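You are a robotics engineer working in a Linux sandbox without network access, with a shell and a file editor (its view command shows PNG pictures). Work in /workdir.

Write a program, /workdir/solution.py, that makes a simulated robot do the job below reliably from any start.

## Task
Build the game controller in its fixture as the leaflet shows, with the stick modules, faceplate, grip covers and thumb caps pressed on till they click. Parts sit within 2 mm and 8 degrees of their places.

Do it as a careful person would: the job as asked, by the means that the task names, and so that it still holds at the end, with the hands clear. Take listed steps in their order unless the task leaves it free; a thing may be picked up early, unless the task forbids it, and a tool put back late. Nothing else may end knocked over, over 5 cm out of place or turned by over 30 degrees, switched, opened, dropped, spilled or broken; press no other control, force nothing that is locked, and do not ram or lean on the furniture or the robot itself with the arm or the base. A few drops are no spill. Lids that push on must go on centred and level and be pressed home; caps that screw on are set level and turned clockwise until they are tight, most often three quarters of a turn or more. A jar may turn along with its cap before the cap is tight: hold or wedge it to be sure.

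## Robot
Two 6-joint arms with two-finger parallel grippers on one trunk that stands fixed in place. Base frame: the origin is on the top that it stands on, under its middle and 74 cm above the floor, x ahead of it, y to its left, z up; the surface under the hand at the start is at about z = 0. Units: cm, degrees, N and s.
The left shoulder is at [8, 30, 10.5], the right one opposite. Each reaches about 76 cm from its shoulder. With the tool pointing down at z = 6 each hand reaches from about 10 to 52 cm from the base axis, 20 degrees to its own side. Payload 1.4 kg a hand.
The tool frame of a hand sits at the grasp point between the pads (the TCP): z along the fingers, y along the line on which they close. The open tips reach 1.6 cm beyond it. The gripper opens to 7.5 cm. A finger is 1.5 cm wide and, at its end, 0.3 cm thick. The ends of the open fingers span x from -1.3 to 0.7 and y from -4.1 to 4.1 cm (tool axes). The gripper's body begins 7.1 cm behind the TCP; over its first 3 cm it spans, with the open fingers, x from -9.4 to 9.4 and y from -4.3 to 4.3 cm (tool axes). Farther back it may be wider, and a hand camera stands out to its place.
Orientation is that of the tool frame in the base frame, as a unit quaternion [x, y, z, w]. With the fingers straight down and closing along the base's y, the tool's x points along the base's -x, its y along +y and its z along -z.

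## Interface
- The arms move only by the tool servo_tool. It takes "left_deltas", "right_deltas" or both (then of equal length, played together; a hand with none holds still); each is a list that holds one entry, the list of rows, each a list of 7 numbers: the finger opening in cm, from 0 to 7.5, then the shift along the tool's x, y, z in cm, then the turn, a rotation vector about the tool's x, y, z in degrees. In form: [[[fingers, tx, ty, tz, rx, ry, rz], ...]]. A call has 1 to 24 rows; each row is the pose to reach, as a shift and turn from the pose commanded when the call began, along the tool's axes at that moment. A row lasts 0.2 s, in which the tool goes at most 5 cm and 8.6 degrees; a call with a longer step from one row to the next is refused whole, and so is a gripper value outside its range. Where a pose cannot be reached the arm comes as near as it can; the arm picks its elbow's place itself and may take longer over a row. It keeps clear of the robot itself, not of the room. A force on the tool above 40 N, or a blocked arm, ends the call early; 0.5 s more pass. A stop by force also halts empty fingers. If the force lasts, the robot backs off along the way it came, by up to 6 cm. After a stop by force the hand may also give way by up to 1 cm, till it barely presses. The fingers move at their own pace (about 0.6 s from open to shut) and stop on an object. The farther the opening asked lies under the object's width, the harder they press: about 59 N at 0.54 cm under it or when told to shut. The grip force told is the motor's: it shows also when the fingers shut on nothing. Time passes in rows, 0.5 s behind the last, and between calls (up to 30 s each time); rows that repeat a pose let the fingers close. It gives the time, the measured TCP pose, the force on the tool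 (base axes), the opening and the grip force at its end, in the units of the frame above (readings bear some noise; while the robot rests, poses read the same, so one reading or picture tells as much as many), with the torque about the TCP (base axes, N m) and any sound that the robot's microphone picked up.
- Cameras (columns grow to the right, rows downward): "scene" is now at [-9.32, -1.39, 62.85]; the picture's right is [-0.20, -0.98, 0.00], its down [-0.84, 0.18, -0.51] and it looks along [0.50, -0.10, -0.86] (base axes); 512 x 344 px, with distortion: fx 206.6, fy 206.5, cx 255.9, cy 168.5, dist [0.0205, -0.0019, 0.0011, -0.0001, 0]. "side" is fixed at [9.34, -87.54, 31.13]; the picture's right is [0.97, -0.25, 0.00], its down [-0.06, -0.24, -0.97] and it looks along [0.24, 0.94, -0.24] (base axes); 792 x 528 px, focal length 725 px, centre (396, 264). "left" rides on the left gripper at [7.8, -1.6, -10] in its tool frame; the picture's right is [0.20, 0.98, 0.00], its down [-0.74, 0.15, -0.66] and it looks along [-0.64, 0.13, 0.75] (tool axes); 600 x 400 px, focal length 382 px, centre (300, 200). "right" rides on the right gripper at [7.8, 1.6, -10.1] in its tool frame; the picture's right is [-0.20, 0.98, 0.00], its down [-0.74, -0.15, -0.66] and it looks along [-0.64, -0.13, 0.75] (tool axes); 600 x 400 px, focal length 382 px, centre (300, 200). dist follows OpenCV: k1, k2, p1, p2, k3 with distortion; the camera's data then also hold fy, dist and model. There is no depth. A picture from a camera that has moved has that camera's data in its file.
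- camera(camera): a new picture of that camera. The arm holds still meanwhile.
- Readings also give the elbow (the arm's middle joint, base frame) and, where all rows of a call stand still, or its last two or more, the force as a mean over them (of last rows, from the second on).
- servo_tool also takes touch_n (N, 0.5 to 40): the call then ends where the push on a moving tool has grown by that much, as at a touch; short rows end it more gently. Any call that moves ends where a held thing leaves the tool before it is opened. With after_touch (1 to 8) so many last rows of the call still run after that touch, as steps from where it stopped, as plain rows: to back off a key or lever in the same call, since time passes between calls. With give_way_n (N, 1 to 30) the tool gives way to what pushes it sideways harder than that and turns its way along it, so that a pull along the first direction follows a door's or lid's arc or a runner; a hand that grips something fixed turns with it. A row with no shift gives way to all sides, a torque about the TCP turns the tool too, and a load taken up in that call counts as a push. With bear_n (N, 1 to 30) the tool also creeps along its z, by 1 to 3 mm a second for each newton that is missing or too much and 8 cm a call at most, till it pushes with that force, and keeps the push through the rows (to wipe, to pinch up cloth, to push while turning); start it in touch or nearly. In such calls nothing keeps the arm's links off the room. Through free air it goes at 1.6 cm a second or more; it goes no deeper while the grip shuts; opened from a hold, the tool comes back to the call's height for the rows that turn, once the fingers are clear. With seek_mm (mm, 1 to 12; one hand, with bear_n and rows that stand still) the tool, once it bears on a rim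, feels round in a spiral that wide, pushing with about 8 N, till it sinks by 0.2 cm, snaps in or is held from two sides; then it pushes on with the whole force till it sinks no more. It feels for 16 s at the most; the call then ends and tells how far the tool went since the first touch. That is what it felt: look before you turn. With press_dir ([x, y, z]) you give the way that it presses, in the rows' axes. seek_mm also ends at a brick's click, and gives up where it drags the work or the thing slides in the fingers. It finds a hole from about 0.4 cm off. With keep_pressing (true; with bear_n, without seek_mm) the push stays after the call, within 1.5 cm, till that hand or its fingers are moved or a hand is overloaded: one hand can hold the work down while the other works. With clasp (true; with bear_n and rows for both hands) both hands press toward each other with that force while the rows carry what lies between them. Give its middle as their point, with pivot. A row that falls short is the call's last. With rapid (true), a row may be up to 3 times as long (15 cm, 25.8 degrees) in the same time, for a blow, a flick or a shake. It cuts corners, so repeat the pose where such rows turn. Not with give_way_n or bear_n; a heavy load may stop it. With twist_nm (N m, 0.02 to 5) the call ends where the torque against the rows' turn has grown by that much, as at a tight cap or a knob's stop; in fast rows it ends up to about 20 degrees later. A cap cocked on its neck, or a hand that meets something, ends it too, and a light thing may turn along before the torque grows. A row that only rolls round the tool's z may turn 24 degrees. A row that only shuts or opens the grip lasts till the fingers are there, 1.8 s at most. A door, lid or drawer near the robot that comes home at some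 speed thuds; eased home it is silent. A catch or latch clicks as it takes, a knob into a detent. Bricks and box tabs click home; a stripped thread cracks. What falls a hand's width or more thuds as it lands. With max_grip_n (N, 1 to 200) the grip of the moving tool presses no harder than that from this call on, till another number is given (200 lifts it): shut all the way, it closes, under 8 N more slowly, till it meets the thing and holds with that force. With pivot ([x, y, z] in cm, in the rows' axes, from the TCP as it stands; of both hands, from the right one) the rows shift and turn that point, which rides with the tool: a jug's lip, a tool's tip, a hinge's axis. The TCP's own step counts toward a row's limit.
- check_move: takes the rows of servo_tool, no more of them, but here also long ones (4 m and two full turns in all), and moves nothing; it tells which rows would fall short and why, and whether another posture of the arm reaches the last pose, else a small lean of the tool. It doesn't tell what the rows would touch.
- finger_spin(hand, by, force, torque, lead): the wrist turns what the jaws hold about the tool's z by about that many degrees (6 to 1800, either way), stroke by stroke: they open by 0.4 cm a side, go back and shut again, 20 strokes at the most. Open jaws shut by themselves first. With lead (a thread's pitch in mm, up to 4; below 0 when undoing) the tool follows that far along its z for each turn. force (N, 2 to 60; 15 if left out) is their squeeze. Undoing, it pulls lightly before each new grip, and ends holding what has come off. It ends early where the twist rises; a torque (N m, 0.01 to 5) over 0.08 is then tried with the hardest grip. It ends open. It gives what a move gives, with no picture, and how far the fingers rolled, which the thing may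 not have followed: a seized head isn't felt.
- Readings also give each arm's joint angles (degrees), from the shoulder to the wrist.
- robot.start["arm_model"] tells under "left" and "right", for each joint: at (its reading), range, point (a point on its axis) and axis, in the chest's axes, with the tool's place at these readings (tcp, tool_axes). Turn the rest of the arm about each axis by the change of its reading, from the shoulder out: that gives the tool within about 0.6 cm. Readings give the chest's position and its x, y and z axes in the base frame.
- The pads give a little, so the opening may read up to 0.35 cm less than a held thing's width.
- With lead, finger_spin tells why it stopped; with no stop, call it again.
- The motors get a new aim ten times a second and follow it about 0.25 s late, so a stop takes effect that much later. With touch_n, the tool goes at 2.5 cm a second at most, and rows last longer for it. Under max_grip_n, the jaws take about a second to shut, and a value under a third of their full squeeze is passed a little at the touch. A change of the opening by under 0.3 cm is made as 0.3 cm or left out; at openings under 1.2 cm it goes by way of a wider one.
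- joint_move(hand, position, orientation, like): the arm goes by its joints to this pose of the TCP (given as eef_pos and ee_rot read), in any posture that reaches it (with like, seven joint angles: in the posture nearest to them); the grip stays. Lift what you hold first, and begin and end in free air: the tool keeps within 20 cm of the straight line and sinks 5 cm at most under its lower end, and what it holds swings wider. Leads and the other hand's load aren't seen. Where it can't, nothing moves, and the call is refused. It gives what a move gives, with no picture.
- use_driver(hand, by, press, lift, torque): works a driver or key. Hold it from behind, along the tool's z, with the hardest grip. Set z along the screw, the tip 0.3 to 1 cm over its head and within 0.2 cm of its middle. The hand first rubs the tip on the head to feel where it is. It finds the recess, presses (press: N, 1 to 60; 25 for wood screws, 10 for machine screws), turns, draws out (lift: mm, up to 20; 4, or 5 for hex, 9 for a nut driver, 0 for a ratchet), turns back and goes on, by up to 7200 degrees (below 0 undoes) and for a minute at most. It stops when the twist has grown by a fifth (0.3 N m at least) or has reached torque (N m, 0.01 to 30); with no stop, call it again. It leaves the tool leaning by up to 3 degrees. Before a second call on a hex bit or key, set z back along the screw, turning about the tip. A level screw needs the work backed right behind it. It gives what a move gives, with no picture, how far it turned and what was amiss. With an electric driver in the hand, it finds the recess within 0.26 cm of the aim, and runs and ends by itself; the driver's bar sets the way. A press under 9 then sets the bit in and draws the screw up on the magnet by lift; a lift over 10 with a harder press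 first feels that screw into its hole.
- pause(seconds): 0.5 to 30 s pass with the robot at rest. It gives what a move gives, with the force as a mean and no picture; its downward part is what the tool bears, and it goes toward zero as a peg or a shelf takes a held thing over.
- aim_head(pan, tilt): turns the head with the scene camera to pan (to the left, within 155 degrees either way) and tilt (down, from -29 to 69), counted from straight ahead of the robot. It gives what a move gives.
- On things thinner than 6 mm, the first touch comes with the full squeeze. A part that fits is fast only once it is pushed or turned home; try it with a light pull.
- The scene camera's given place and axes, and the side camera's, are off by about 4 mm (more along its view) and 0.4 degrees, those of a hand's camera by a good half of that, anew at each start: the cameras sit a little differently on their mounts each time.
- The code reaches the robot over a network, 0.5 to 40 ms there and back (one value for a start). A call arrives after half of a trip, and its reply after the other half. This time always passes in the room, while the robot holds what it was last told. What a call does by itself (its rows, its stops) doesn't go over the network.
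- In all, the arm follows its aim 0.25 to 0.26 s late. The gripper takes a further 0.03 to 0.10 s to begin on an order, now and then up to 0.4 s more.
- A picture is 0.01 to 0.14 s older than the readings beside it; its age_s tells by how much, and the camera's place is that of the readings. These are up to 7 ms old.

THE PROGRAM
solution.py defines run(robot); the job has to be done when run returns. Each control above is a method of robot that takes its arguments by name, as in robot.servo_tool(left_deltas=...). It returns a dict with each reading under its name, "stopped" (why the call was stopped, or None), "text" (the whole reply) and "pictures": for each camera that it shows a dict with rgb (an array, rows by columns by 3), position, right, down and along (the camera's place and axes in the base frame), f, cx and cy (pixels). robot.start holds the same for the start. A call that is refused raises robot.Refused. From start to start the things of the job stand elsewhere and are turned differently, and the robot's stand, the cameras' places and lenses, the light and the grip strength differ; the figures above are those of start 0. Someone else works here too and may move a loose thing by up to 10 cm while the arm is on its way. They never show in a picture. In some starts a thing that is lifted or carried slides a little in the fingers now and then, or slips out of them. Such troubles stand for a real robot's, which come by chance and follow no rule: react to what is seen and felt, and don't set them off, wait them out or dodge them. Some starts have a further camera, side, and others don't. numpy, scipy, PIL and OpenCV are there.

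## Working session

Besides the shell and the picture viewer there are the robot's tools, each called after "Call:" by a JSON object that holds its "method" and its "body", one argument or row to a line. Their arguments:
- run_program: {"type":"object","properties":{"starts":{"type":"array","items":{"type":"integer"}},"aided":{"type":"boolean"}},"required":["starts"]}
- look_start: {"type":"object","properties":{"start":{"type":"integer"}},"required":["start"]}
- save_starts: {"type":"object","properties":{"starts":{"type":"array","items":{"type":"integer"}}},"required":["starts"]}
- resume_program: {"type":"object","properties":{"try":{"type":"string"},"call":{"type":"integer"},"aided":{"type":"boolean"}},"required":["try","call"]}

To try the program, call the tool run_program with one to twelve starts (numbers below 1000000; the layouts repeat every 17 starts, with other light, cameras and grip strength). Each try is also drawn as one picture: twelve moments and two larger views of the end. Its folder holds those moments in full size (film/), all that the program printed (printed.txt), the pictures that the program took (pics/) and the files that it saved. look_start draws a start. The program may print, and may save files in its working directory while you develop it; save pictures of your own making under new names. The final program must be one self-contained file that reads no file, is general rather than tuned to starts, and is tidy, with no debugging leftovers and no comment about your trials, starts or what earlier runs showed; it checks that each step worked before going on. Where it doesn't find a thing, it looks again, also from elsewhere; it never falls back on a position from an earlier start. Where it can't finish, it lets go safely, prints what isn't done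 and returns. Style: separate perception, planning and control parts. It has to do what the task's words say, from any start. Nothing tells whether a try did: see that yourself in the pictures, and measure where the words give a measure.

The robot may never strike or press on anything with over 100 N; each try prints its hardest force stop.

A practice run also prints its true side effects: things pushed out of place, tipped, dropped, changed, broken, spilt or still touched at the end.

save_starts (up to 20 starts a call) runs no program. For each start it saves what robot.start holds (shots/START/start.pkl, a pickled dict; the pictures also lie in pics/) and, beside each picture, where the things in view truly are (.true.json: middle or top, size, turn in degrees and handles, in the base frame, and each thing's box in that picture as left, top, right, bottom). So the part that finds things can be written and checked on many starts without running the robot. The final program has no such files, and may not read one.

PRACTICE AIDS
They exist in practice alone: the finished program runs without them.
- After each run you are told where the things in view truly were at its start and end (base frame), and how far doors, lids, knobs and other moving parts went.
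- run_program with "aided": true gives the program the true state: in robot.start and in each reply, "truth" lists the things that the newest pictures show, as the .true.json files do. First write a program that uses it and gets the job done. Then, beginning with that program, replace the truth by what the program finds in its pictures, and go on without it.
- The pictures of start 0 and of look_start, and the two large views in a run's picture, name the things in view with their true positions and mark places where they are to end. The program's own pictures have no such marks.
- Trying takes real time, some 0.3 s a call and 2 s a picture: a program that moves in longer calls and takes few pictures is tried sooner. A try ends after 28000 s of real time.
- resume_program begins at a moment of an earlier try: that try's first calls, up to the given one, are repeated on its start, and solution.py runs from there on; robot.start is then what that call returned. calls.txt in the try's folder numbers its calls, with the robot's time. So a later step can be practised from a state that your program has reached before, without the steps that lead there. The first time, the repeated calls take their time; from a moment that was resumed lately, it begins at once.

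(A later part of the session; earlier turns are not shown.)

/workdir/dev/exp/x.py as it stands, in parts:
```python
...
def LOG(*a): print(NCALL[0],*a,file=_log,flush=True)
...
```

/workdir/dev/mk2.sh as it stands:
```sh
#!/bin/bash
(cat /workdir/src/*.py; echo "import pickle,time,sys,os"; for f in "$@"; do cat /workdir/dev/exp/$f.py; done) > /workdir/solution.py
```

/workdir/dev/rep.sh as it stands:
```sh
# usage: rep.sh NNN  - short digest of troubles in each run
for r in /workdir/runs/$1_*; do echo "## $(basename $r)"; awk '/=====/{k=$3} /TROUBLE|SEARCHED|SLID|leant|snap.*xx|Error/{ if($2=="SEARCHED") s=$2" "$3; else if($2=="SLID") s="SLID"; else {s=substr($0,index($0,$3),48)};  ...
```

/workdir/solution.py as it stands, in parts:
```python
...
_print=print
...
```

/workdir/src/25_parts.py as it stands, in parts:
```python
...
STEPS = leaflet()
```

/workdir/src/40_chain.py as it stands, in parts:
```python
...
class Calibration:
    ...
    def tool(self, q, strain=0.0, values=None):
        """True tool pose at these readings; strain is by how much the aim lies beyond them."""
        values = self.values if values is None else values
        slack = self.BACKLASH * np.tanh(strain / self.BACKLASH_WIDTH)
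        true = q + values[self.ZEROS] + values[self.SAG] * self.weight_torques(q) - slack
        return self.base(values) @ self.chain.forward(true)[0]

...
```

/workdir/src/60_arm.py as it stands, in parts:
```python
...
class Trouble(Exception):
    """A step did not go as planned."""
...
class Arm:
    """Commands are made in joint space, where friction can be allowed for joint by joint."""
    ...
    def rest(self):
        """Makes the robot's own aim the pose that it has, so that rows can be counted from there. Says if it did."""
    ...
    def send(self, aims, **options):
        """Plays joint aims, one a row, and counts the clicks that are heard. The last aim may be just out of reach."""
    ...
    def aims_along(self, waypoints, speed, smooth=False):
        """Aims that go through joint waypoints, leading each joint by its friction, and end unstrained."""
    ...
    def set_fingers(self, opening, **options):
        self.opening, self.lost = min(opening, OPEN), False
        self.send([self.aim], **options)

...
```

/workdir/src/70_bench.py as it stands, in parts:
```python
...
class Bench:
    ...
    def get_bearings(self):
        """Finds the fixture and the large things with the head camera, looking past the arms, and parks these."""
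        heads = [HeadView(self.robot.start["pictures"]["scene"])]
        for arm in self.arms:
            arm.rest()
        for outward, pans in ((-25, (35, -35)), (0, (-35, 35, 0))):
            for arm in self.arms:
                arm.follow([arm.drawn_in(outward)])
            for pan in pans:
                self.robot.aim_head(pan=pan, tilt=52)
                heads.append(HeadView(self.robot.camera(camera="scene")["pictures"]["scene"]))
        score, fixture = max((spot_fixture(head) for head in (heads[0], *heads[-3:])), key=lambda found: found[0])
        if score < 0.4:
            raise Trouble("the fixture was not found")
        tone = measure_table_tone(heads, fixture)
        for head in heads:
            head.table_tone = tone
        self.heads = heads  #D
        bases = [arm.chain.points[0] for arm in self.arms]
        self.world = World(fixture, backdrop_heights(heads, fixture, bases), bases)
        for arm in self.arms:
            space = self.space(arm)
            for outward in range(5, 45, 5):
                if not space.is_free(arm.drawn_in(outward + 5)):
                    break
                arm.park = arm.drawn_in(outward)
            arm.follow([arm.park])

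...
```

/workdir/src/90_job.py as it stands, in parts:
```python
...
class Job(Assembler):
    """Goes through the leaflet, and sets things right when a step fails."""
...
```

Call:
{"method": "resume_program", "body": {
  "try": "040_start101",
  "call": 1567
}}

```text
start 101: the program ran to its end; ended at 2319 s after 406 calls; force stops 0; side effects: none; picture: runs/041_start101/film.png
truly, at the start (base frame, cm): battery pack middle [30.7, 13.8, 0.9], turned -56.0 degrees; main circuit board middle [41.0, 11.9, 1.8], turned -91.0 degrees; rumble motor middle [19.6, 25.5, 0.7], turned 169.0 degrees; shoulder button middle [49.2, -5.9, 0.8], turned 150.0 degrees; rumble motor middle [10.1, 15.8, 0.7], turned -73.0 degrees; shoulder button middle [37.5, 26.8, 0.8], turned 59.0 degrees; yellow face button middle [22.6, -21.1, 0.9], turned 22.0 degrees; red face button middle [19.8, -8.9, 0.9], turned -162.0 degrees; blue face button middle [47.2, -20.1, 0.9], turned -143.0 degrees; green face button middle [20.4, -45.5, 0.9], turned -46.0 degrees; direction pad middle [12.6, -23.2, 1.0], turned -130.0 degrees; centre button middle [17.3, -26.6, 0.8], turned -148.0 degrees; white faceplate middle [40.9, -34.2, 1.5], turned -90.0 degrees; orange stick module middle [19.2, 13.3, 1.1], turned -78.0 degrees; orange thumb cap middle [18.5, -23.2, 0.9], turned 8.0 degrees; left grip cover middle [43.3, 29.4, 1.0], turned 120.0 degrees
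truly, at the end (base frame, cm): battery pack middle [32.7, -11.0, 2.0], turned -90.0 degrees; main circuit board middle [32.9, -11.1, 3.0], turned -90.0 degrees; shoulder button middle [36.2, -7.0, 2.8], turned -90.0 degrees; rumble motor middle [28.7, -17.6, 2.9], turned -90.0 degrees; shoulder button middle [36.2, -15.0, 2.8], turned -90.0 degrees; yellow face button middle [34.6, -16.3, 4.4], turned 157.0 degrees; red face button middle [33.4, -17.5, 4.4], turned -116.0 degrees; blue face button middle [32.2, -16.4, 4.4], turned -73.0 degrees; green face button middle [33.4, -15.1, 4.4], turned -18.0 degrees; direction pad middle [33.3, -5.8, 4.5], turned 90.0 degrees; centre button middle [34.6, -11.1, 4.3], turned -90.0 degrees; white faceplate middle [33.2, -11.0, 3.8], turned -90.0 degrees; orange thumb cap middle [32.0, -9.0, 5.0], turned -51.0 degrees; left grip cover middle [28.3, -4.9, 3.7], turned -90.0 degrees; purple stick module middle [32.1, -13.3, 3.8], turned -90.0 degrees; purple thumb cap middle [32.1, -13.2, 5.0], turned -54.0 degrees
done
797 383 MB
```

```bash
cd /workdir; grep -v " trim \| track " runs/041_start101/log.txt | cut -c1-200 | head -90
```

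```text
1567 ===== 15 centre button
1573 inspect 0.6 [ 0.09 -0.38 -0.49] 90.0
1576 MOVE left 51.2 [15.35 -2.26  0.43] pitch -10 w 1.74  3.9 gap 5.7 0 [15.25 -0.25] 30
1577 MOVE right 29.2 [15.35 -2.26  0.43] pitch 45 w 1.76 LOOSE 4.0 gap 7.9 0 [15.25 -4.75] 10
1580 follow 0.71 [ 0.19  0.36 -2.39  1.18 -0.63  0.25]
1584 follow 0.65 [ 0.14  0.26  0.12  1.39 -0.78 -0.31]
1593 grip 1.71 1.7646286181209039 26.2
1594 hold 0.6 [ 0.03 -0.02 -0.01  0.02 -1.27 -0.06]
1599 SLID 0.6 0.93 0.3 [ 0.01  0.    0.1   0.   -0.14  0.01]
1599 SLID 0.6 0.94 0.3 [ 0.    0.    0.11  0.   -0.15  0.01]
1617 inspect 0.71 [ 0.   -0.08 -0.14] 0.0
1618 MOVE right 3.0 [14.85 -4.5   0.8 ] pitch 0 w 0.84  3.0 gap 7.0 0  0
1621 follow 0.65 [ 0.15  0.08 -1.86  0.17 -0.26 -0.94]
1624 follow 0.64 [-0.09  0.09 -0.06  0.19 -0.39 -0.22]
1627 grip 0.8 0.84 44.0
1628 hold 0.78 [ 0.08 -0.01  0.07  0.11 -1.21  0.06]
1643 LOWERED [ 0.02 -0.04  0.27  1.58 -2.03  0.01] 1.25 0.03
1647 CHECK 0.83 0.94 [-0.02  0.01  0.01 -0.54 -0.86  0.73] [0.83 0.76 0.74]
1647 ===== 16 direction pad
1648   >> right hand would fall short: row 21, 22, 23, 24 (row 21: the arm would meet the robot's body; short by 0.5 cm and 0.0 degrees; no clear posture reaches the last pose from here)
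1648 would miss [21, 22, 23, 24]
1648 TROUBLE the right arm has no free way
1649   >> right hand would fall short: row 21, 22, 23, 24 (row 21: the arm would meet the robot's body; short by 0.8 cm and 3.0 degrees; no clear posture reaches the last pose from here; it does with 
1649 would miss [21, 22, 23, 24]
1649 TROUBLE the right arm has no free way
1655 inspect 0.79 [-0.06  0.07  0.03] 0.1
1657   >> right hand would fall short: row 13, 14, 15, 16, 18, 20, 21, 22, 24 (row 13: the arm would meet the robot's body; short by 1.2 cm and 3.0 degrees; no clear posture reaches the last pose from
1657 MOVE right 11.5 [ 12.42 -23.39   1.34] pitch -30 w 2.54  4.7 gap -0.5 inf [15.25  4.25] 0
1659   >> right hand would fall short: row 13, 14, 15, 16, 18, 20, 22, 24 (row 13: the arm would meet the robot's body; short by 0.7 cm and 2.0 degrees; no clear posture reaches the last pose from her
1659 MOVE right 11.5 [ 12.42 -23.39   1.34] pitch -30 w 2.54  3.1 gap -0.5 inf [15.25  4.25] 0
1661   >> right hand would fall short: row 13, 14, 15, 16, 18, 20, 22, 24 (row 13: the arm would meet the robot's body; short by 0.6 cm and 1.0 degrees; no clear posture reaches the last pose from her
1661 MOVE right 12.0 [ 12.42 -23.39   1.34] pitch -30 w 2.54  4.7 gap -1.1 inf [15.25  4.25] 0
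1663   >> right hand would fall short: row 16, 18, 20, 22, 24 (row 16: the arm would meet the robot's body; short by 3.0 cm and 1.0 degrees; no clear posture reaches the last pose from here)
1663 MOVE right 12.0 [ 12.42 -23.39   1.34] pitch -30 w 2.54  3.1 gap -0.6 inf [15.25  4.25] 0
1668   >> left hand would fall short: row 13, 14, 15, 16, 17, 18, 19, 20, 21, 22, 23, 24 (row 13: the arm would meet the other arm; short by 1.8 cm and 2.0 degrees; no clear posture reaches the last p
1668 MOVE left 14.4 [ 12.42 -23.39   1.34] pitch 30 w 2.54  4.7 gap -0.3 inf  0
1670   >> left hand would fall short: row 13, 14, 15, 16, 17, 18, 19, 20, 21, 22, 23, 24 (row 13: the arm would meet the other arm; short by 1.8 cm and 2.0 degrees; no clear posture reaches the last p
1670 MOVE left 14.4 [ 12.42 -23.39   1.34] pitch 30 w 2.54  3.1 gap -0.3 inf  0
1672   >> right hand would fall short: row 13, 14, 15, 16, 17, 18, 19, 20, 21, 22, 23, 24 (row 13: the arm would meet the robot's body; short by 1.6 cm and 2.0 degrees; no clear posture reaches the la
1672 MOVE right 14.5 [ 12.42 -23.39   1.34] pitch 20 w 2.54  4.7 gap -1.8 inf  0
1674   >> right hand would fall short: row 13, 14, 15, 16, 18, 20, 21, 22, 23, 24 (row 13: the arm would meet the robot's body; short by 0.5 cm and 1.0 degrees; no clear posture reaches the last pose 
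1674 MOVE right 14.5 [ 12.42 -23.39   1.34] pitch 20 w 2.54  3.1 gap -1.3 inf  0
1676   >> right hand would fall short: row 13, 14, 15, 16, 18, 19, 20, 21, 22, 23, 24 (row 13: the arm would meet the robot's body; short by 1.3 cm and 2.0 degrees; no clear posture reaches the last p
1676 MOVE right 14.7 [ 12.42 -23.39   1.34] pitch -20 w 2.54  4.0 gap -1.7 inf [15.25  4.25] 0
1678   >> right hand would fall short: row 13, 14, 15, 16, 18, 20, 22, 24 (row 13: the arm would meet the robot's body; short by 0.8 cm and 1.0 degrees; no clear posture reaches the last pose from her
1678 MOVE right 14.7 [ 12.42 -23.39   1.34] pitch -20 w 2.54  3.1 gap -1.4 inf [15.25  4.25] 0
1680   >> right hand would fall short: row 13, 18, 20, 24 (row 13: the arm would meet the robot's body; short by 0.3 cm and 1.0 degrees; no clear posture reaches the last pose from here)
1680 MOVE right 15.8 [ 12.42 -23.39   1.34] pitch -40 w 2.54  4.7 gap -0.1 3 [19.75 -6.25] 0
1682   >> right hand would fall short: row 18, 20 (row 18: the arm would meet the robot's body; short by 0.4 cm and 1.0 degrees; no clear posture reaches the last pose from here; it does with the tool
1682 MOVE right 15.8 [ 12.42 -23.39   1.34] pitch -40 w 2.54  3.1 gap 0.4 2 [19.75 -6.25] 0
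1684   >> left hand would fall short: row 14, 15, 16, 17, 19, 20, 21, 22, 23, 24 (row 14: the arm would meet the other arm; short by 0.9 cm and 1.0 degrees; no clear posture reaches the last pose from
1684 MOVE left 17.5 [ 12.42 -23.39   1.34] pitch 40 w 2.54  4.7 gap 0.0 inf [19.75  2.25] 0
1686   >> left hand would fall short: row 14, 15, 16, 17, 19, 20, 21, 22, 23, 24 (row 14: the arm would meet the other arm; short by 0.7 cm and 1.0 degrees; no clear posture reaches the last pose from
1686 MOVE left 17.5 [ 12.42 -23.39   1.34] pitch 40 w 2.54  3.1 gap 0.0 inf [19.75  2.25] 0
1688   >> right hand would fall short: row 12, 13, 14, 15, 16, 17, 18, 19, 20, 21, 22, 23, 24 (row 12: the arm would meet the robot's body; short by 8.7 cm and 21.0 degrees; no clear posture reaches t
1688 MOVE right 18.6 [ 12.42 -23.39   1.34] pitch -35 w 2.54  4.0 gap -1.6 inf [19.75 -6.25] 0
1690   >> right hand would fall short: row 12, 13, 14, 15, 16, 17, 18, 19, 20, 21, 22, 23, 24 (row 12: the arm would meet the robot's body; short by 8.7 cm and 21.0 degrees; no clear posture reaches t
1690 MOVE right 18.6 [ 12.42 -23.39   1.34] pitch -35 w 2.54  3.1 gap -1.2 inf [19.75 -6.25] 0
1692   >> right hand would fall short: row 10, 11, 12, 13, 14, 15, 16, 17, 18, 19, 20, 21, 22, 23, 24 (row 10: the arm would meet the robot's body; short by 1.8 cm and 6.0 degrees; no clear posture re
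1692 MOVE right 19.7 [ 12.42 -23.39   1.34] pitch -45 w 2.54  4.7 gap -1.3 inf [19.75 -6.25] 0
1694   >> right hand would fall short: row 10, 11, 12, 13, 14, 15, 16, 17, 18, 19, 20, 21, 22, 23, 24 (row 10: the arm would meet the robot's body; short by 1.8 cm and 6.0 degrees; no clear posture re
1694 MOVE right 19.7 [ 12.42 -23.39   1.34] pitch -45 w 2.54  3.1 gap -0.7 inf [19.75 -6.25] 0
1696 MOVE right 18.3 [ 12.42 -23.39   1.34] pitch -15 w 2.49 LOOSE 4.7 gap 0.8 0 [19.75  2.25] 0
1699 follow 0.63 [ 0.03  0.11 -2.08 -0.28  0.48 -0.63]
1702 follow 0.58 [ 0.16  0.15  0.05  0.28 -0.58 -0.34]
1707 grip 2.48 2.488406681424781 27.5
1708 hold 0.22 [-0.01 -0.   -0.02 -0.46  0.12  1.44]
1728 inspect 0.73 [ 0.03  0.   -0.03] 0.1
1729 MOVE right 1.4 [19.68  2.11  1.34] pitch 0 w 2.54  4.7 gap 8.3 0  0
1732 follow 0.78 [-0.   -0.03 -1.56  0.04 -0.26 -0.07]
1735 follow 0.72 [ 0.02 -0.02 -0.12  0.15 -0.3  -0.  ]
1740 grip 2.5 2.54 26.6
1741 hold 0.75 [-0.02 -0.    0.13  0.27  0.2   0.26]
1768 LOWERED [-0.07  0.01  0.12  2.27  1.19  0.09] 1.29 0.27
1772 CHECK 0.82 0.89 [-0.01  0.01  0.   -0.15 -0.21  0.17] [0.82 0.77 0.34]
1772 ===== 17 orange thumb cap
1832 LOOKED 18 11
1855 LOOKED 25 0
1855 SEARCHED None [array([ 18.44, -23.4 ,   1.11])] []
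1861 inspect 0.94 [-0.01  0.11  0.03] 0.0
1863 MOVE right 0.6 [ 18.43 -23.29   1.14] pitch -10 w 1.77  4.0 gap 4.3 0  0
1866 follow 0.91 [-0.05  0.05 -1.64  0.16 -0.49  0.3 ]
1869 follow 0.81 [ 0.13  0.09  0.03  0.32 -0.63  0.25]
1873 grip 1.56 1.77 1.5
1874 hold 0.79 [-0.01 -0.01  0.03 -0.14  0.39 -0.01]
1890 LOWERED [-0.05 -0.    0.03  0.08  1.75  1.02] 0.7 0.53
1894 CHECK 0.8 0.98 [-0.    0.    0.01 -0.73 -0.16  0.01] [0.8  0.71]
1907 PUSH [-0.02 -0.01  0.15]
1908   >> heard: snap
1908 press 12 [ 0.3 -0.2 10.4]
```

```bash
cd /workdir/dev; cat > exp/drop.py <<'E'
_follow=Arm.follow;DROP=[False];RNG=[None]
def _f(arm,waypoints,speed=4.0,smooth=False):
    if DROP[0] and speed==3.0:
        DROP[0]=False
        aims=arm.aims_along(waypoints,speed,smooth);k=RNG[0].integers(2,len(aims)-2)
        arm.send(aims[:k]);LOG('DROP at',arm.tool()[:3,3]);arm.set_fingers(arm.width+0.9);arm.rest();arm.set_fingers(0.);arm.lost=True
        raise Trouble('DROPPED')
    return _follow(arm,waypoints,speed,smooth)
Arm.follow=_f
_do=Job.do
def _d(b,st):
    if RNG[0] is None: RNG[0]=np.random.default_rng(int(b.robot.start['pictures']['scene']['rgb'].sum()))
    DROP[0]=RNG[0].random()<.3
    try: _do(b,st)
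    except Trouble as t:
        _print('FAILED',st.shape.name,t)
        if STEPS.index(st)<11: raise
Job.do=_d
E
./mk2.sh x e14 drop
```

```text
(no output)
```

Call:
{"method": "run_program", "body": {
  "starts": [1,3,6,9,17,21]
}}

```text
start 1: the program ran to its end; ended at 1960 s after 1756 calls; force stops 0; side effects: none; picture: runs/042_start1/film.png
truly, at the start (base frame, cm): battery pack middle [31.5, 25.4, 0.5], turned -9.0 degrees; main circuit board middle [41.6, 7.2, 1.8], turned -90.0 degrees; rumble motor middle [43.3, 24.6, 0.7], turned -119.0 degrees; shoulder button middle [29.4, -27.0, 0.8], turned 164.0 degrees; rumble motor middle [22.6, 20.6, 0.7], turned -63.0 degrees; shoulder button middle [18.2, -16.1, 0.8], turned -61.0 degrees; yellow face button middle [43.7, -20.2, 0.9], turned -153.0 degrees; red face button middle [19.1, -51.0, 0.9], turned -50.0 degrees; blue face button middle [39.2, -9.9, 0.9], turned -2.0 degrees; green face button middle [20.1, -34.9, 0.9], turned -14.0 degrees; direction pad middle [42.8, -13.9, 1.0], turned -152.0 degrees; centre button middle [52.6, -40.7, 0.8], turned 52.0 degrees; white faceplate middle [40.9, -39.2, 1.5], turned -90.0 degrees; orange stick module middle [33.7, 15.3, 1.5], turned 81.0 degrees; orange thumb cap middle [48.2, -39.8, 0.9], turned -54.0 degrees; left grip cover middle [18.1, 13.1, 1.0], turned -125.0 degrees
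truly, at the end (base frame, cm): main circuit board middle [32.9, -16.1, 3.0], turned -90.0 degrees; shoulder button middle [36.2, -20.1, 2.8], turned 90.0 degrees; rumble motor middle [28.6, -22.5, 2.9], turned -91.0 degrees; shoulder button middle [36.2, -12.1, 2.8], turned -90.0 degrees; yellow face button middle [34.6, -21.4, 4.4], turned 42.0 degrees; red face button middle [33.4, -22.6, 4.4], turned 117.0 degrees; blue face button middle [32.2, -21.4, 4.4], turned 15.0 degrees; green face button middle [33.4, -20.2, 4.4], turned -31.0 degrees; direction pad middle [33.4, -10.8, 4.5], turned 90.0 degrees; centre button middle [34.6, -16.1, 4.3], turned -91.0 degrees; white faceplate middle [33.2, -16.1, 3.8], turned -90.0 degrees; orange stick module middle [32.1, -14.1, 3.8], turned -91.0 degrees; orange thumb cap middle [32.1, -14.0, 5.0], turned 120.0 degrees; left grip cover middle [28.4, -9.8, 3.7], turned -90.0 degrees; purple stick module middle [32.1, -18.3, 3.8], turned -91.0 degrees; purple thumb cap middle [32.1, -18.2, 5.0], turned -154.0 degrees
done
1070 971 MB

start 3: the program ran to its end; ended at 2228 s after 1842 calls; force stops 0; side effects: none; picture: runs/042_start3/film.png
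truly, at the start (base frame, cm): battery pack middle [18.9, 51.5, 0.5], turned -117.0 degrees; main circuit board middle [41.6, 37.2, 1.8], turned -90.0 degrees; rumble motor middle [21.6, 12.8, 0.7], turned 13.0 degrees; shoulder button middle [17.6, 15.8, 0.8], turned 149.0 degrees; rumble motor middle [42.8, 23.5, 0.7], turned 61.0 degrees; shoulder button middle [46.9, 21.1, 0.8], turned -9.0 degrees; yellow face button middle [43.0, 14.9, 0.9], turned -109.0 degrees; red face button middle [5.5, -15.8, 0.9], turned -166.0 degrees; blue face button middle [29.5, -4.6, 1.3], turned 60.0 degrees; direction pad middle [19.2, 24.9, 1.0], turned -52.0 degrees; centre button middle [25.1, -22.3, 0.8], turned 1.0 degrees; white faceplate middle [17.4, -1.3, 1.1], turned -72.0 degrees; orange stick module middle [45.8, 11.2, 1.1], turned -75.0 degrees; orange thumb cap middle [44.2, 4.9, 0.9], turned 82.0 degrees; left grip cover middle [45.2, 52.3, 1.0], turned -3.0 degrees; purple stick module middle [32.9, 55.9, 1.1], turned 174.0 degrees
truly, at the end (base frame, cm): main circuit board middle [32.9, 14.1, 3.0], turned -90.0 degrees; rumble motor middle [28.8, 7.5, 2.9], turned -89.0 degrees; shoulder button middle [36.2, 18.1, 2.8], turned -89.0 degrees; rumble motor middle [28.7, 20.5, 2.9], turned -89.0 degrees; shoulder button middle [36.2, 10.1, 2.8], turned -89.0 degrees; yellow face button middle [34.6, 8.8, 4.4], turned 94.0 degrees; red face button middle [33.4, 7.6, 4.4], turned -8.0 degrees; blue face button middle [32.2, 8.8, 4.4], turned -50.0 degrees; green face button middle [33.4, 10.0, 4.4], turned 26.0 degrees; direction pad middle [33.3, 19.4, 4.5], turned -180.0 degrees; centre button middle [34.6, 14.1, 4.3], turned -89.0 degrees; white faceplate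 middle [33.2, 14.1, 3.8], turned -89.0 degrees; orange stick module middle [32.0, 16.1, 3.8], turned -90.0 degrees; orange thumb cap middle [32.0, 16.2, 5.0], turned 123.0 degrees; left grip cover middle [28.3, 20.2, 3.7], turned -90.0 degrees; purple stick module middle [32.1, 11.9, 3.8], turned -89.0 degrees
done
1139 963 MB

start 6: the program ran to its end; ended at 2846 s after 2201 calls; force stops 1, the hardest at 40 N; side effects: none; picture: runs/042_start6/film.png
truly, at the start (base frame, cm): battery pack middle [44.7, 12.7, 0.5], turned 20.0 degrees; main circuit board middle [42.5, 28.5, 1.8], turned -85.0 degrees; rumble motor middle [20.3, 24.1, 0.7], turned 82.0 degrees; shoulder button middle [45.3, -0.3, 0.8], turned 65.0 degrees; rumble motor middle [14.5, 13.2, 0.7], turned 32.0 degrees; shoulder button middle [9.9, 1.4, 0.8], turned -78.0 degrees; red face button middle [31.1, -8.6, 0.9], turned 103.0 degrees; blue face button middle [47.0, 6.6, 0.9], turned 46.0 degrees; green face button middle [20.3, -4.2, 0.9], turned -124.0 degrees; direction pad middle [42.9, -5.3, 1.0], turned 144.0 degrees; centre button middle [37.4, -32.9, 0.8], turned 96.0 degrees; white faceplate middle [40.9, -19.2, 1.5], turned -90.0 degrees; orange stick module middle [22.5, 29.1, 1.1], turned 118.0 degrees; orange thumb cap middle [33.1, -33.0, 0.9], turned 151.0 degrees; left grip cover middle [28.9, 46.3, 1.0], turned -6.0 degrees; purple stick module middle [18.6, 0.2, 1.1], turned 121.0 degrees
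truly, at the end (base frame, cm): battery pack middle [32.8, 4.0, 2.0], turned 90.0 degrees; main circuit board middle [32.9, 4.0, 3.0], turned -90.0 degrees; rumble motor middle [28.7, -2.5, 2.9], turned -90.0 degrees; shoulder button middle [36.2, 8.0, 2.8], turned -90.0 degrees; rumble motor middle [28.7, 10.6, 2.9], turned -90.0 degrees; shoulder button middle [36.2, 0.1, 2.8], turned -90.0 degrees; yellow face button middle [34.6, -1.3, 4.4], turned 97.0 degrees; red face button middle [33.4, -2.5, 4.4], turned 90.0 degrees; blue face button middle [32.2, -1.2, 4.4], turned -175.0 degrees; green face button middle [33.4, -0.1, 4.4], turned -134.0 degrees; direction pad middle [33.5, 9.3, 4.5], turned 0.0 degrees; centre button middle [34.6, 4.0, 4.3], turned -90.0 degrees; white faceplate middle [33.3, 4.0, 3.8], turned -90.0 degrees; orange stick module middle [32.1, 6.0, 3.8], turned -89.0 degrees; orange thumb cap middle [32.1, 6.1, 5.0], turned 4.0 degrees; left grip cover middle [28.4, 10.2, 3.7], turned -89.0 degrees
done
1481 1137 MB

start 9: the program ran to its end; ended at 1025 s after 693 calls; force stops 0; side effects: none; picture: runs/042_start9/film.png
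truly, at the start (base frame, cm): battery pack middle [44.7, 8.5, 0.5], turned 56.0 degrees; main circuit board middle [42.4, 25.4, 1.8], turned -97.0 degrees; rumble motor middle [18.3, 31.0, 0.7], turned -59.0 degrees; shoulder button middle [24.0, 43.4, 0.8], turned 178.0 degrees; rumble motor middle [29.0, 26.4, 1.1], turned -160.0 degrees; shoulder button middle [40.1, -0.2, 0.8], turned 77.0 degrees; yellow face button middle [30.7, -8.3, 0.9], turned 177.0 degrees; red face button middle [11.6, -16.9, 0.9], turned -111.0 degrees; blue face button middle [49.9, 6.4, 0.9], turned 180.0 degrees; green face button middle [15.2, -21.6, 0.9], turned 133.0 degrees; direction pad middle [44.2, 1.5, 1.0], turned -96.0 degrees; centre button middle [33.2, -33.5, 0.8], turned 87.0 degrees; white faceplate middle [40.9, -19.2, 1.5], turned -90.0 degrees; orange stick module middle [17.9, 0.9, 1.1], turned 166.0 degrees; orange thumb cap middle [29.9, -18.4, 1.3], turned -32.0 degrees; left grip cover middle [32.7, 19.4, 1.4], turned 70.0 degrees
truly, at the end (base frame, cm): battery pack middle [32.7, 4.1, 2.0], turned 90.0 degrees; main circuit board middle [42.4, 25.4, 1.8], turned -97.0 degrees; rumble motor middle [28.7, 10.5, 2.9], turned -89.0 degrees; shoulder button middle [36.2, 8.1, 2.8], turned -89.0 degrees; rumble motor middle [28.7, -2.5, 2.9], turned -89.0 degrees; shoulder button middle [32.4, -1.6, 2.7], turned -45.0 degrees; yellow face button middle [30.7, -8.3, 0.9], turned 177.0 degrees; red face button middle [11.6, -16.9, 0.9], turned -111.0 degrees; blue face button middle [49.9, 6.4, 0.9], turned 180.0 degrees; green face button middle [15.2, -21.6, 0.9], turned 133.0 degrees; direction pad middle [44.2, 1.5, 1.0], turned -96.0 degrees; centre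 button middle [33.2, -33.5, 0.8], turned 87.0 degrees; white faceplate middle [40.9, -19.2, 1.5], turned -90.0 degrees; orange stick module middle [17.9, 0.9, 1.1], turned 166.0 degrees; orange thumb cap middle [29.9, -18.4, 1.3], turned -32.0 degrees; left grip cover middle [32.7, 19.4, 1.4], turned 70.0 degrees
FAILED shoulder button the shoulder button was not found
4 the shoulder button was not found
514 752 MB

start 17: the program ran to its end; ended at 1461 s after 1158 calls; force stops 0; side effects: none; picture: runs/042_start17/film.png
truly, at the start (base frame, cm): battery pack middle [43.4, -12.3, 0.5], turned -24.0 degrees; main circuit board middle [41.6, 17.2, 1.8], turned -90.0 degrees; rumble motor middle [19.7, 21.7, 0.7], turned 141.0 degrees; shoulder button middle [41.1, 28.2, 1.1], turned -147.0 degrees; rumble motor middle [26.4, 32.1, 0.7], turned 128.0 degrees; shoulder button middle [50.0, 6.1, 0.8], turned 97.0 degrees; yellow face button middle [42.1, -2.3, 0.9], turned -110.0 degrees; red face button middle [20.4, -33.1, 0.9], turned -147.0 degrees; blue face button middle [31.4, -22.1, 1.3], turned 135.0 degrees; green face button middle [30.3, -28.2, 1.3], turned 12.0 degrees; direction pad middle [43.0, -6.2, 1.0], turned 174.0 degrees; centre button middle [45.0, -17.5, 0.8], turned 21.0 degrees; white faceplate middle [40.9, -29.2, 1.5], turned -90.0 degrees; orange stick module middle [46.7, -0.8, 1.1], turned -163.0 degrees; orange thumb cap middle [18.0, -6.2, 0.9], turned 178.0 degrees; left grip cover middle [33.8, 20.7, 1.4], turned 116.0 degrees
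truly, at the end (base frame, cm): battery pack middle [32.7, -6.0, 2.0], turned -91.0 degrees; main circuit board middle [32.9, -6.0, 3.0], turned -90.0 degrees; rumble motor middle [28.7, 0.5, 2.9], turned -90.0 degrees; shoulder button middle [36.2, -10.0, 2.8], turned -90.0 degrees; rumble motor middle [28.7, -12.5, 2.9], turned -90.0 degrees; shoulder button middle [36.2, -2.0, 2.8], turned -89.0 degrees; yellow face button middle [42.1, -2.3, 0.9], turned -110.0 degrees; red face button middle [20.4, -33.1, 0.9], turned -147.0 degrees; blue face button middle [31.4, -22.1, 1.3], turned 135.0 degrees; green face button middle [30.3, -28.2, 1.3], turned 12.0 degrees; direction pad middle [43.0, -6.2, 1.0], turned 174.0 degrees; centre button middle [45.0, -17.5, 0.8], turned 21.0 degrees; white faceplate middle [33.3, -6.0, 4.3], turned -89.0 degrees; orange stick module middle [32.1, -4.0, 3.8], turned -90.0 degrees; orange thumb cap middle [18.0, -6.2, 0.9], turned 178.0 degrees; left grip cover middle [28.4, 0.2, 3.7], turned -91.0 degrees
FAILED faceplate the faceplate could not be seated
10 the faceplate could not be seated
780 773 MB

start 21: the program ran to its end; ended at 1185 s after 851 calls; force stops 0; side effects: none; picture: runs/042_start21/film.png
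truly, at the start (base frame, cm): battery pack middle [34.5, 41.2, 0.9], turned 54.0 degrees; main circuit board middle [41.6, 37.2, 1.8], turned -90.0 degrees; rumble motor middle [14.2, 44.6, 0.7], turned -142.0 degrees; shoulder button middle [14.9, 19.8, 0.8], turned 162.0 degrees; rumble motor middle [19.7, 47.1, 0.7], turned 146.0 degrees; shoulder button middle [45.1, 11.7, 0.8], turned -73.0 degrees; yellow face button middle [21.0, 8.0, 0.9], turned 39.0 degrees; red face button middle [34.3, -10.0, 1.3], turned -19.0 degrees; blue face button middle [42.6, -23.3, 0.9], turned -163.0 degrees; green face button middle [17.2, -20.7, 0.9], turned -142.0 degrees; direction pad middle [30.4, -22.7, 1.0], turned 50.0 degrees; centre button middle [34.9, -3.9, 1.2], turned 81.0 degrees; white faceplate middle [42.2, -7.4, 1.5], turned -86.0 degrees; orange stick module middle [48.9, 41.1, 1.1], turned 113.0 degrees; orange thumb cap middle [24.0, -9.4, 0.9], turned 35.0 degrees; left grip cover middle [32.3, 55.9, 1.0], turned 93.0 degrees
truly, at the end (base frame, cm): battery pack middle [32.7, 13.9, 2.0], turned 90.0 degrees; main circuit board middle [41.6, 37.2, 1.8], turned -90.0 degrees; rumble motor middle [28.7, 7.4, 2.9], turned -89.0 degrees; shoulder button middle [33.8, 9.2, 2.7], turned -73.0 degrees; rumble motor middle [28.7, 20.4, 2.9], turned -90.0 degrees; shoulder button middle [36.2, 17.9, 2.8], turned -90.0 degrees; yellow face button middle [21.0, 8.0, 0.9], turned 39.0 degrees; red face button middle [34.5, -10.2, 1.3], turned -18.0 degrees; blue face button middle [42.6, -23.3, 0.9], turned -163.0 degrees; green face button middle [17.2, -20.7, 0.9], turned -142.0 degrees; direction pad middle [30.4, -22.7, 1.0], turned 50.0 degrees; centre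 button middle [35.0, -4.1, 1.2], turned 81.0 degrees; white faceplate middle [42.4, -7.6, 1.5], turned -86.0 degrees; orange stick module middle [48.9, 41.1, 1.1], turned 113.0 degrees; orange thumb cap middle [24.0, -9.4, 0.9], turned 35.0 degrees; left grip cover middle [32.3, 55.9, 1.0], turned 93.0 degrees
FAILED shoulder button the shoulder button was not found
4 the shoulder button was not found
615 751 MB
```

```bash
cd /workdir; ls runs | tail -12; df -h /workdir | tail -1; bash dev/rep.sh 042 3000 | head -200
```

```text
040_start75
040_start76
040_start79
040_start87
040_start90
041_start101
042_start1
042_start17
042_start21
042_start3
042_start6
042_start9
/dev/vda        252G   26G   56G  31% /
## 042_start1
1@285 the rumble motor is not seen where it was; 1@305 SEARCHED 13; 2@374 SLID; 2@412 SLID; 2@597 the battery pack does not go in; 2@601 SLID; 2@649 SLID; 2@649 SLID; 4@777 DROPPED; 4@792 SEARCHED 13; 8@1063 DROPPED; 8@1082 SEARCHED 13; 12@1279 the right arm has no free way; 12@1286 the right arm has no free way; 13@1356 SLID; 13@1374 SLID; 14@1403 SLID; 14@1405 SLID; 15@1454 SLID; 15@1454 SLID; 17@1550 DROPPED; 17@1564 SEARCHED 13; 17@1597 SLID; 18@1644 the right arm has no free way; 18@1678 DROPPED; 18@1693 SEARCHED 13; 18@1719 SLID; 18@1732 SLID; 
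## 042_start17
@171 the left arm has no free way; 1@276 SEARCHED 13; 3@388 SLID; 3@388 SLID; 5@585 DROPPED; 5@605 SEARCHED 13; 7@729 DROPPED; 7@751 SEARCHED 13; 7@803 SLID; 7@803 SLID; 8@879 SLID; 10@996 DROPPED; 10@1011 SEARCHED 13; 10@1023 the fixture is not seen where it was; 10@1036 the fixture is not seen where it was; 10@1049 the fixture is not seen where it was; 10@1062 the fixture is not seen where it was; 10@1075 the fixture is not seen where it was; 10@1088 the fixture is not seen where it was; 10@1101 the fixture is not seen where it was; 10@1114 the fixture is not seen where it was; 10@1127 the fixture is not seen where it was; 10@1140 the fixture is not seen where it was; 10@1153 the fixture is not seen where it was; 10@1155 the faceplate could not be seated; 
## 042_start21
2@305 SLID; 2@305 SLID; 3@342 DROPPED; 3@360 SEARCHED 13; 4@485 the left arm has no free way; 4@526 DROPPED; 4@550 SEARCHED 13; 4@610 SEARCHED 25; 4@688 the right arm has no free way; 4@714 the left arm has no free way; 4@714 SEARCHED None; 4@812 the left arm has no free way; 4@812 the left arm has no free way; 4@819 SEARCHED None; 4@849 the shoulder button was not found; 
## 042_start3
0@217 DROPPED; 0@232 SEARCHED 13; 2@367 SLID; 5@479 DROPPED; 5@494 SEARCHED 13; 6@567 DROPPED; 6@582 SEARCHED 13; 9@792 DROPPED; 9@808 SEARCHED 13; 11@941 DROPPED; 11@966 SEARCHED 13; 11@1053 the left arm was stopped: stopped in row 6 (left; 11@1069 SEARCHED 13; 11@1114 SLID; 11@1114 SLID; 12@1165 SLID; 14@1258 the left arm has no free way; 14@1261 the left arm has no free way; 14@1261 the left arm has no free way; 14@1281 the right arm has no free way; 14@1282 the left arm has no free way; 14@1283 the left arm has no free way; 14@1288 the left arm has no free way; 14@1331 DROPPED; 14@1347 SEARCHED 13; 14@1373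 the fingers missed the red face button; 14@1406 SLID; 15@1487 DROPPED; 15@1502 SEARCHED 13; 16@1607 the left arm was stopped: out of reach; 18@1745 SLID; 
## 042_start6
0@226 SLID; 3@358 SEARCHED 13; 4@421 DROPPED; 4@435 SEARCHED 13; 6@551 DROPPED; 6@566 SEARCHED 13; 8@687 DROPPED; 8@705 SEARCHED 13; 9@787 DROPPED; 9@801 SEARCHED 13; 10@864 DROPPED; 10@882 SEARCHED 13; 10@918 SEARCHED 25; 10@1010 SEARCHED None; 10@1120 SEARCHED None; 10@1174 SEARCHED 13; 11@1300 DROPPED; 11@1324 SEARCHED 13; 11@1350 SEARCHED 25; 11@1369 the right arm was stopped: stopped in row 2 (rig; 11@1406 SLID; 12@1449 DROPPED; 12@1464 SEARCHED 13; 12@1499 SLID; 13@1547 DROPPED; 13@1562 SEARCHED 13; 13@1585 SLID; 13@1585 SLID; 13@1603 SLID; 13@1633 SLID; 13@1677 SLID; 13@1692 the blue face button does not go in; 13@1748 SLID; 13@1748 SLID; 14@1778 SLID; 14@1778 SLID; 14@1780 SLID; 14@1802 SLID; 17@1996 DROPPED; 17@2010 SEARCHED 13; 17@2067 the fingers missed the orange thumb cap; 
## 042_start9
@155 the left arm has no free way; 0@230 SLID; 4@386 DROPPED; 4@405 SEARCHED 13; 4@443 SEARCHED 25; 4@556 SEARCHED None; 4@667 SEARCHED None; 4@691 the shoulder button was not found; 
```

```bash
cd /workdir; wc -l src/*; cat src/90_job.py
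```

```text
   261 src/10_geometry.py
   158 src/20_models.py
   161 src/25_parts.py
   270 src/30_fitting.py
   176 src/40_chain.py
   173 src/45_eyes.py
   117 src/47_world.py
   253 src/48_finding.py
   118 src/49_holding.py
   149 src/50_space.py
   208 src/55_grasps.py
   209 src/60_arm.py
   132 src/70_bench.py
   296 src/80_skills.py
   119 src/90_job.py
  2800 total
# =====================================================================================
# The job
# =====================================================================================

MISHAPS = (Trouble, ValueError, IndexError, cv2.error)


class Job(Assembler):
    """Goes through the leaflet, and sets things right when a step fails."""

    def prepare(self):
        self.get_bearings()
        for arm in self.arms:
            self.calibrate(arm)
        views = self.look_over(self.world.search_area(self.arms), 24)
        self.survey = views  #D
        self.world.trays = find_trays(views)
        identify(self.world, views, self.missing())
        LOG('missing', [shape.name for shape in self.missing()])  #D

    def missing(self):
        """The shapes of the parts whose places are not known."""
        shapes = [step.shape for step in STEPS]
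        for thing in self.world.loose + self.world.seated:
            if thing.shape in shapes:
                shapes.remove(thing.shape)
        return shapes

    def search(self, shape, last, radius, afresh):
        """Looks for a shape round where it last was, or with no radius for all that is missing, everywhere."""
        area, self.world.hints = self.world.search_area(self.arms), []
        if radius:
            near = last.middle
            views = self.look_over(area[np.linalg.norm(area[:, :2] - near[:2], axis=1) < radius], radius // 2)
            identify(self.world, views, [shape], near, radius)
        else:
            views = self.look_over(area, 24)
            if afresh:
                self.world.loose, self.world.mirages = [], []
            identify(self.world, views, self.missing())
        LOG('SEARCHED', radius, [thing.middle for thing in self.world.loose if thing.shape is shape], [(thing.middle, round(thing.score, 2)) for thing in self.world.hints if thing.shape is shape])  #D

    def find(self, step, last):
        """A loose part for a step, seen from close by. The one last worked on comes before its twin."""
        world, shape = self.world, step.shape
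        if last in world.loose and self.inspect(last, step, 0.5):
            return last
        twins = list(world.loose)
        for level, radius in enumerate((13, 25, None, None) if last else (0, None, None)):
            if radius != 0:
                self.search(shape, last, radius, level == (3 if last else 2))
            least = 0.5 if radius is not None else 0.45
            hints = sorted((hint for hint in world.hints if hint.shape is shape), key=lambda hint: -hint.score)
            things = [thing for thing in world.loose if thing.shape is shape and (thing not in twins or radius is None)]
            for thing in things:
                if self.inspect(thing, step, least):
                    return thing
            for hint in islice((hint for hint in hints if not any(overlap(hint, other) for other in world.loose)), 3):
                world.loose.append(hint)
                if self.inspect(hint, step, least, False):
                    return hint
        return None

    def advance(self, thing, step, retake):
        """Takes a thing one move nearer to its seat. Says if it got there, and then pushes it home if need be."""
        if not self.is_guided(thing, step) or retake and not self.is_home(thing, step):
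            move, opening = self.plan(thing, step)
            self.tried.append(move)
            self.pick(thing, move, opening)
            if move.detour:
                self.put_down(move.goal)
                return False
            self.insert(step, inv(self.world.fixture) @ move.goal)
            if not (step.clicks and self.clicked() or self.check(thing, step)):
                return False
        self.push_home(thing, step)
        return True

    def do(self, step):
        """Seats a step's part, looking anew after each move that did not get it there."""
        world, self.tried, retake = self.world, [], False
        self.forget_clicks()
        thing = next((thing for thing in world.loose if thing.shape is step.shape), None)
        for _ in range(12):
            try:
                before = thing and thing.at
                thing = self.find(step, thing)
                if thing is None:
                    break
                if before is not None:
                    thing.keep_way_up(before)
                arrived = self.advance(thing, step, retake)
            except MISHAPS as mishap:
                LOG('MISHAP', traceback.format_exc() if not isinstance(mishap, Trouble) else '')  #D
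                print("Starting again on the %s: %s" % (step.shape.name, mishap))
                self.free_hand()
                arrived = False
            retake = arrived
            if arrived and self.is_home(thing, step):
                thing.at = world.fixture @ step.nearest_seat(inv(world.fixture) @ thing.at)
                world.loose.remove(thing)
                world.seated.append(thing)
                return
        raise Trouble("the %s %s" % (step.shape.name, "could not be seated" if thing else "was not found"))


def run(robot):
    job, left = Job(robot), list(STEPS)
    try:
        job.prepare()
        while left:
            job.do(left[0])
            left.pop(0)
        print("Done: all parts are seated.")
    except MISHAPS as mishap:
        print("Stopped, as %s. Not done: %s." % (mishap, ", ".join(step.shape.name for step in left)))
    if job.working:
        with suppress(Trouble):
            job.park()
```

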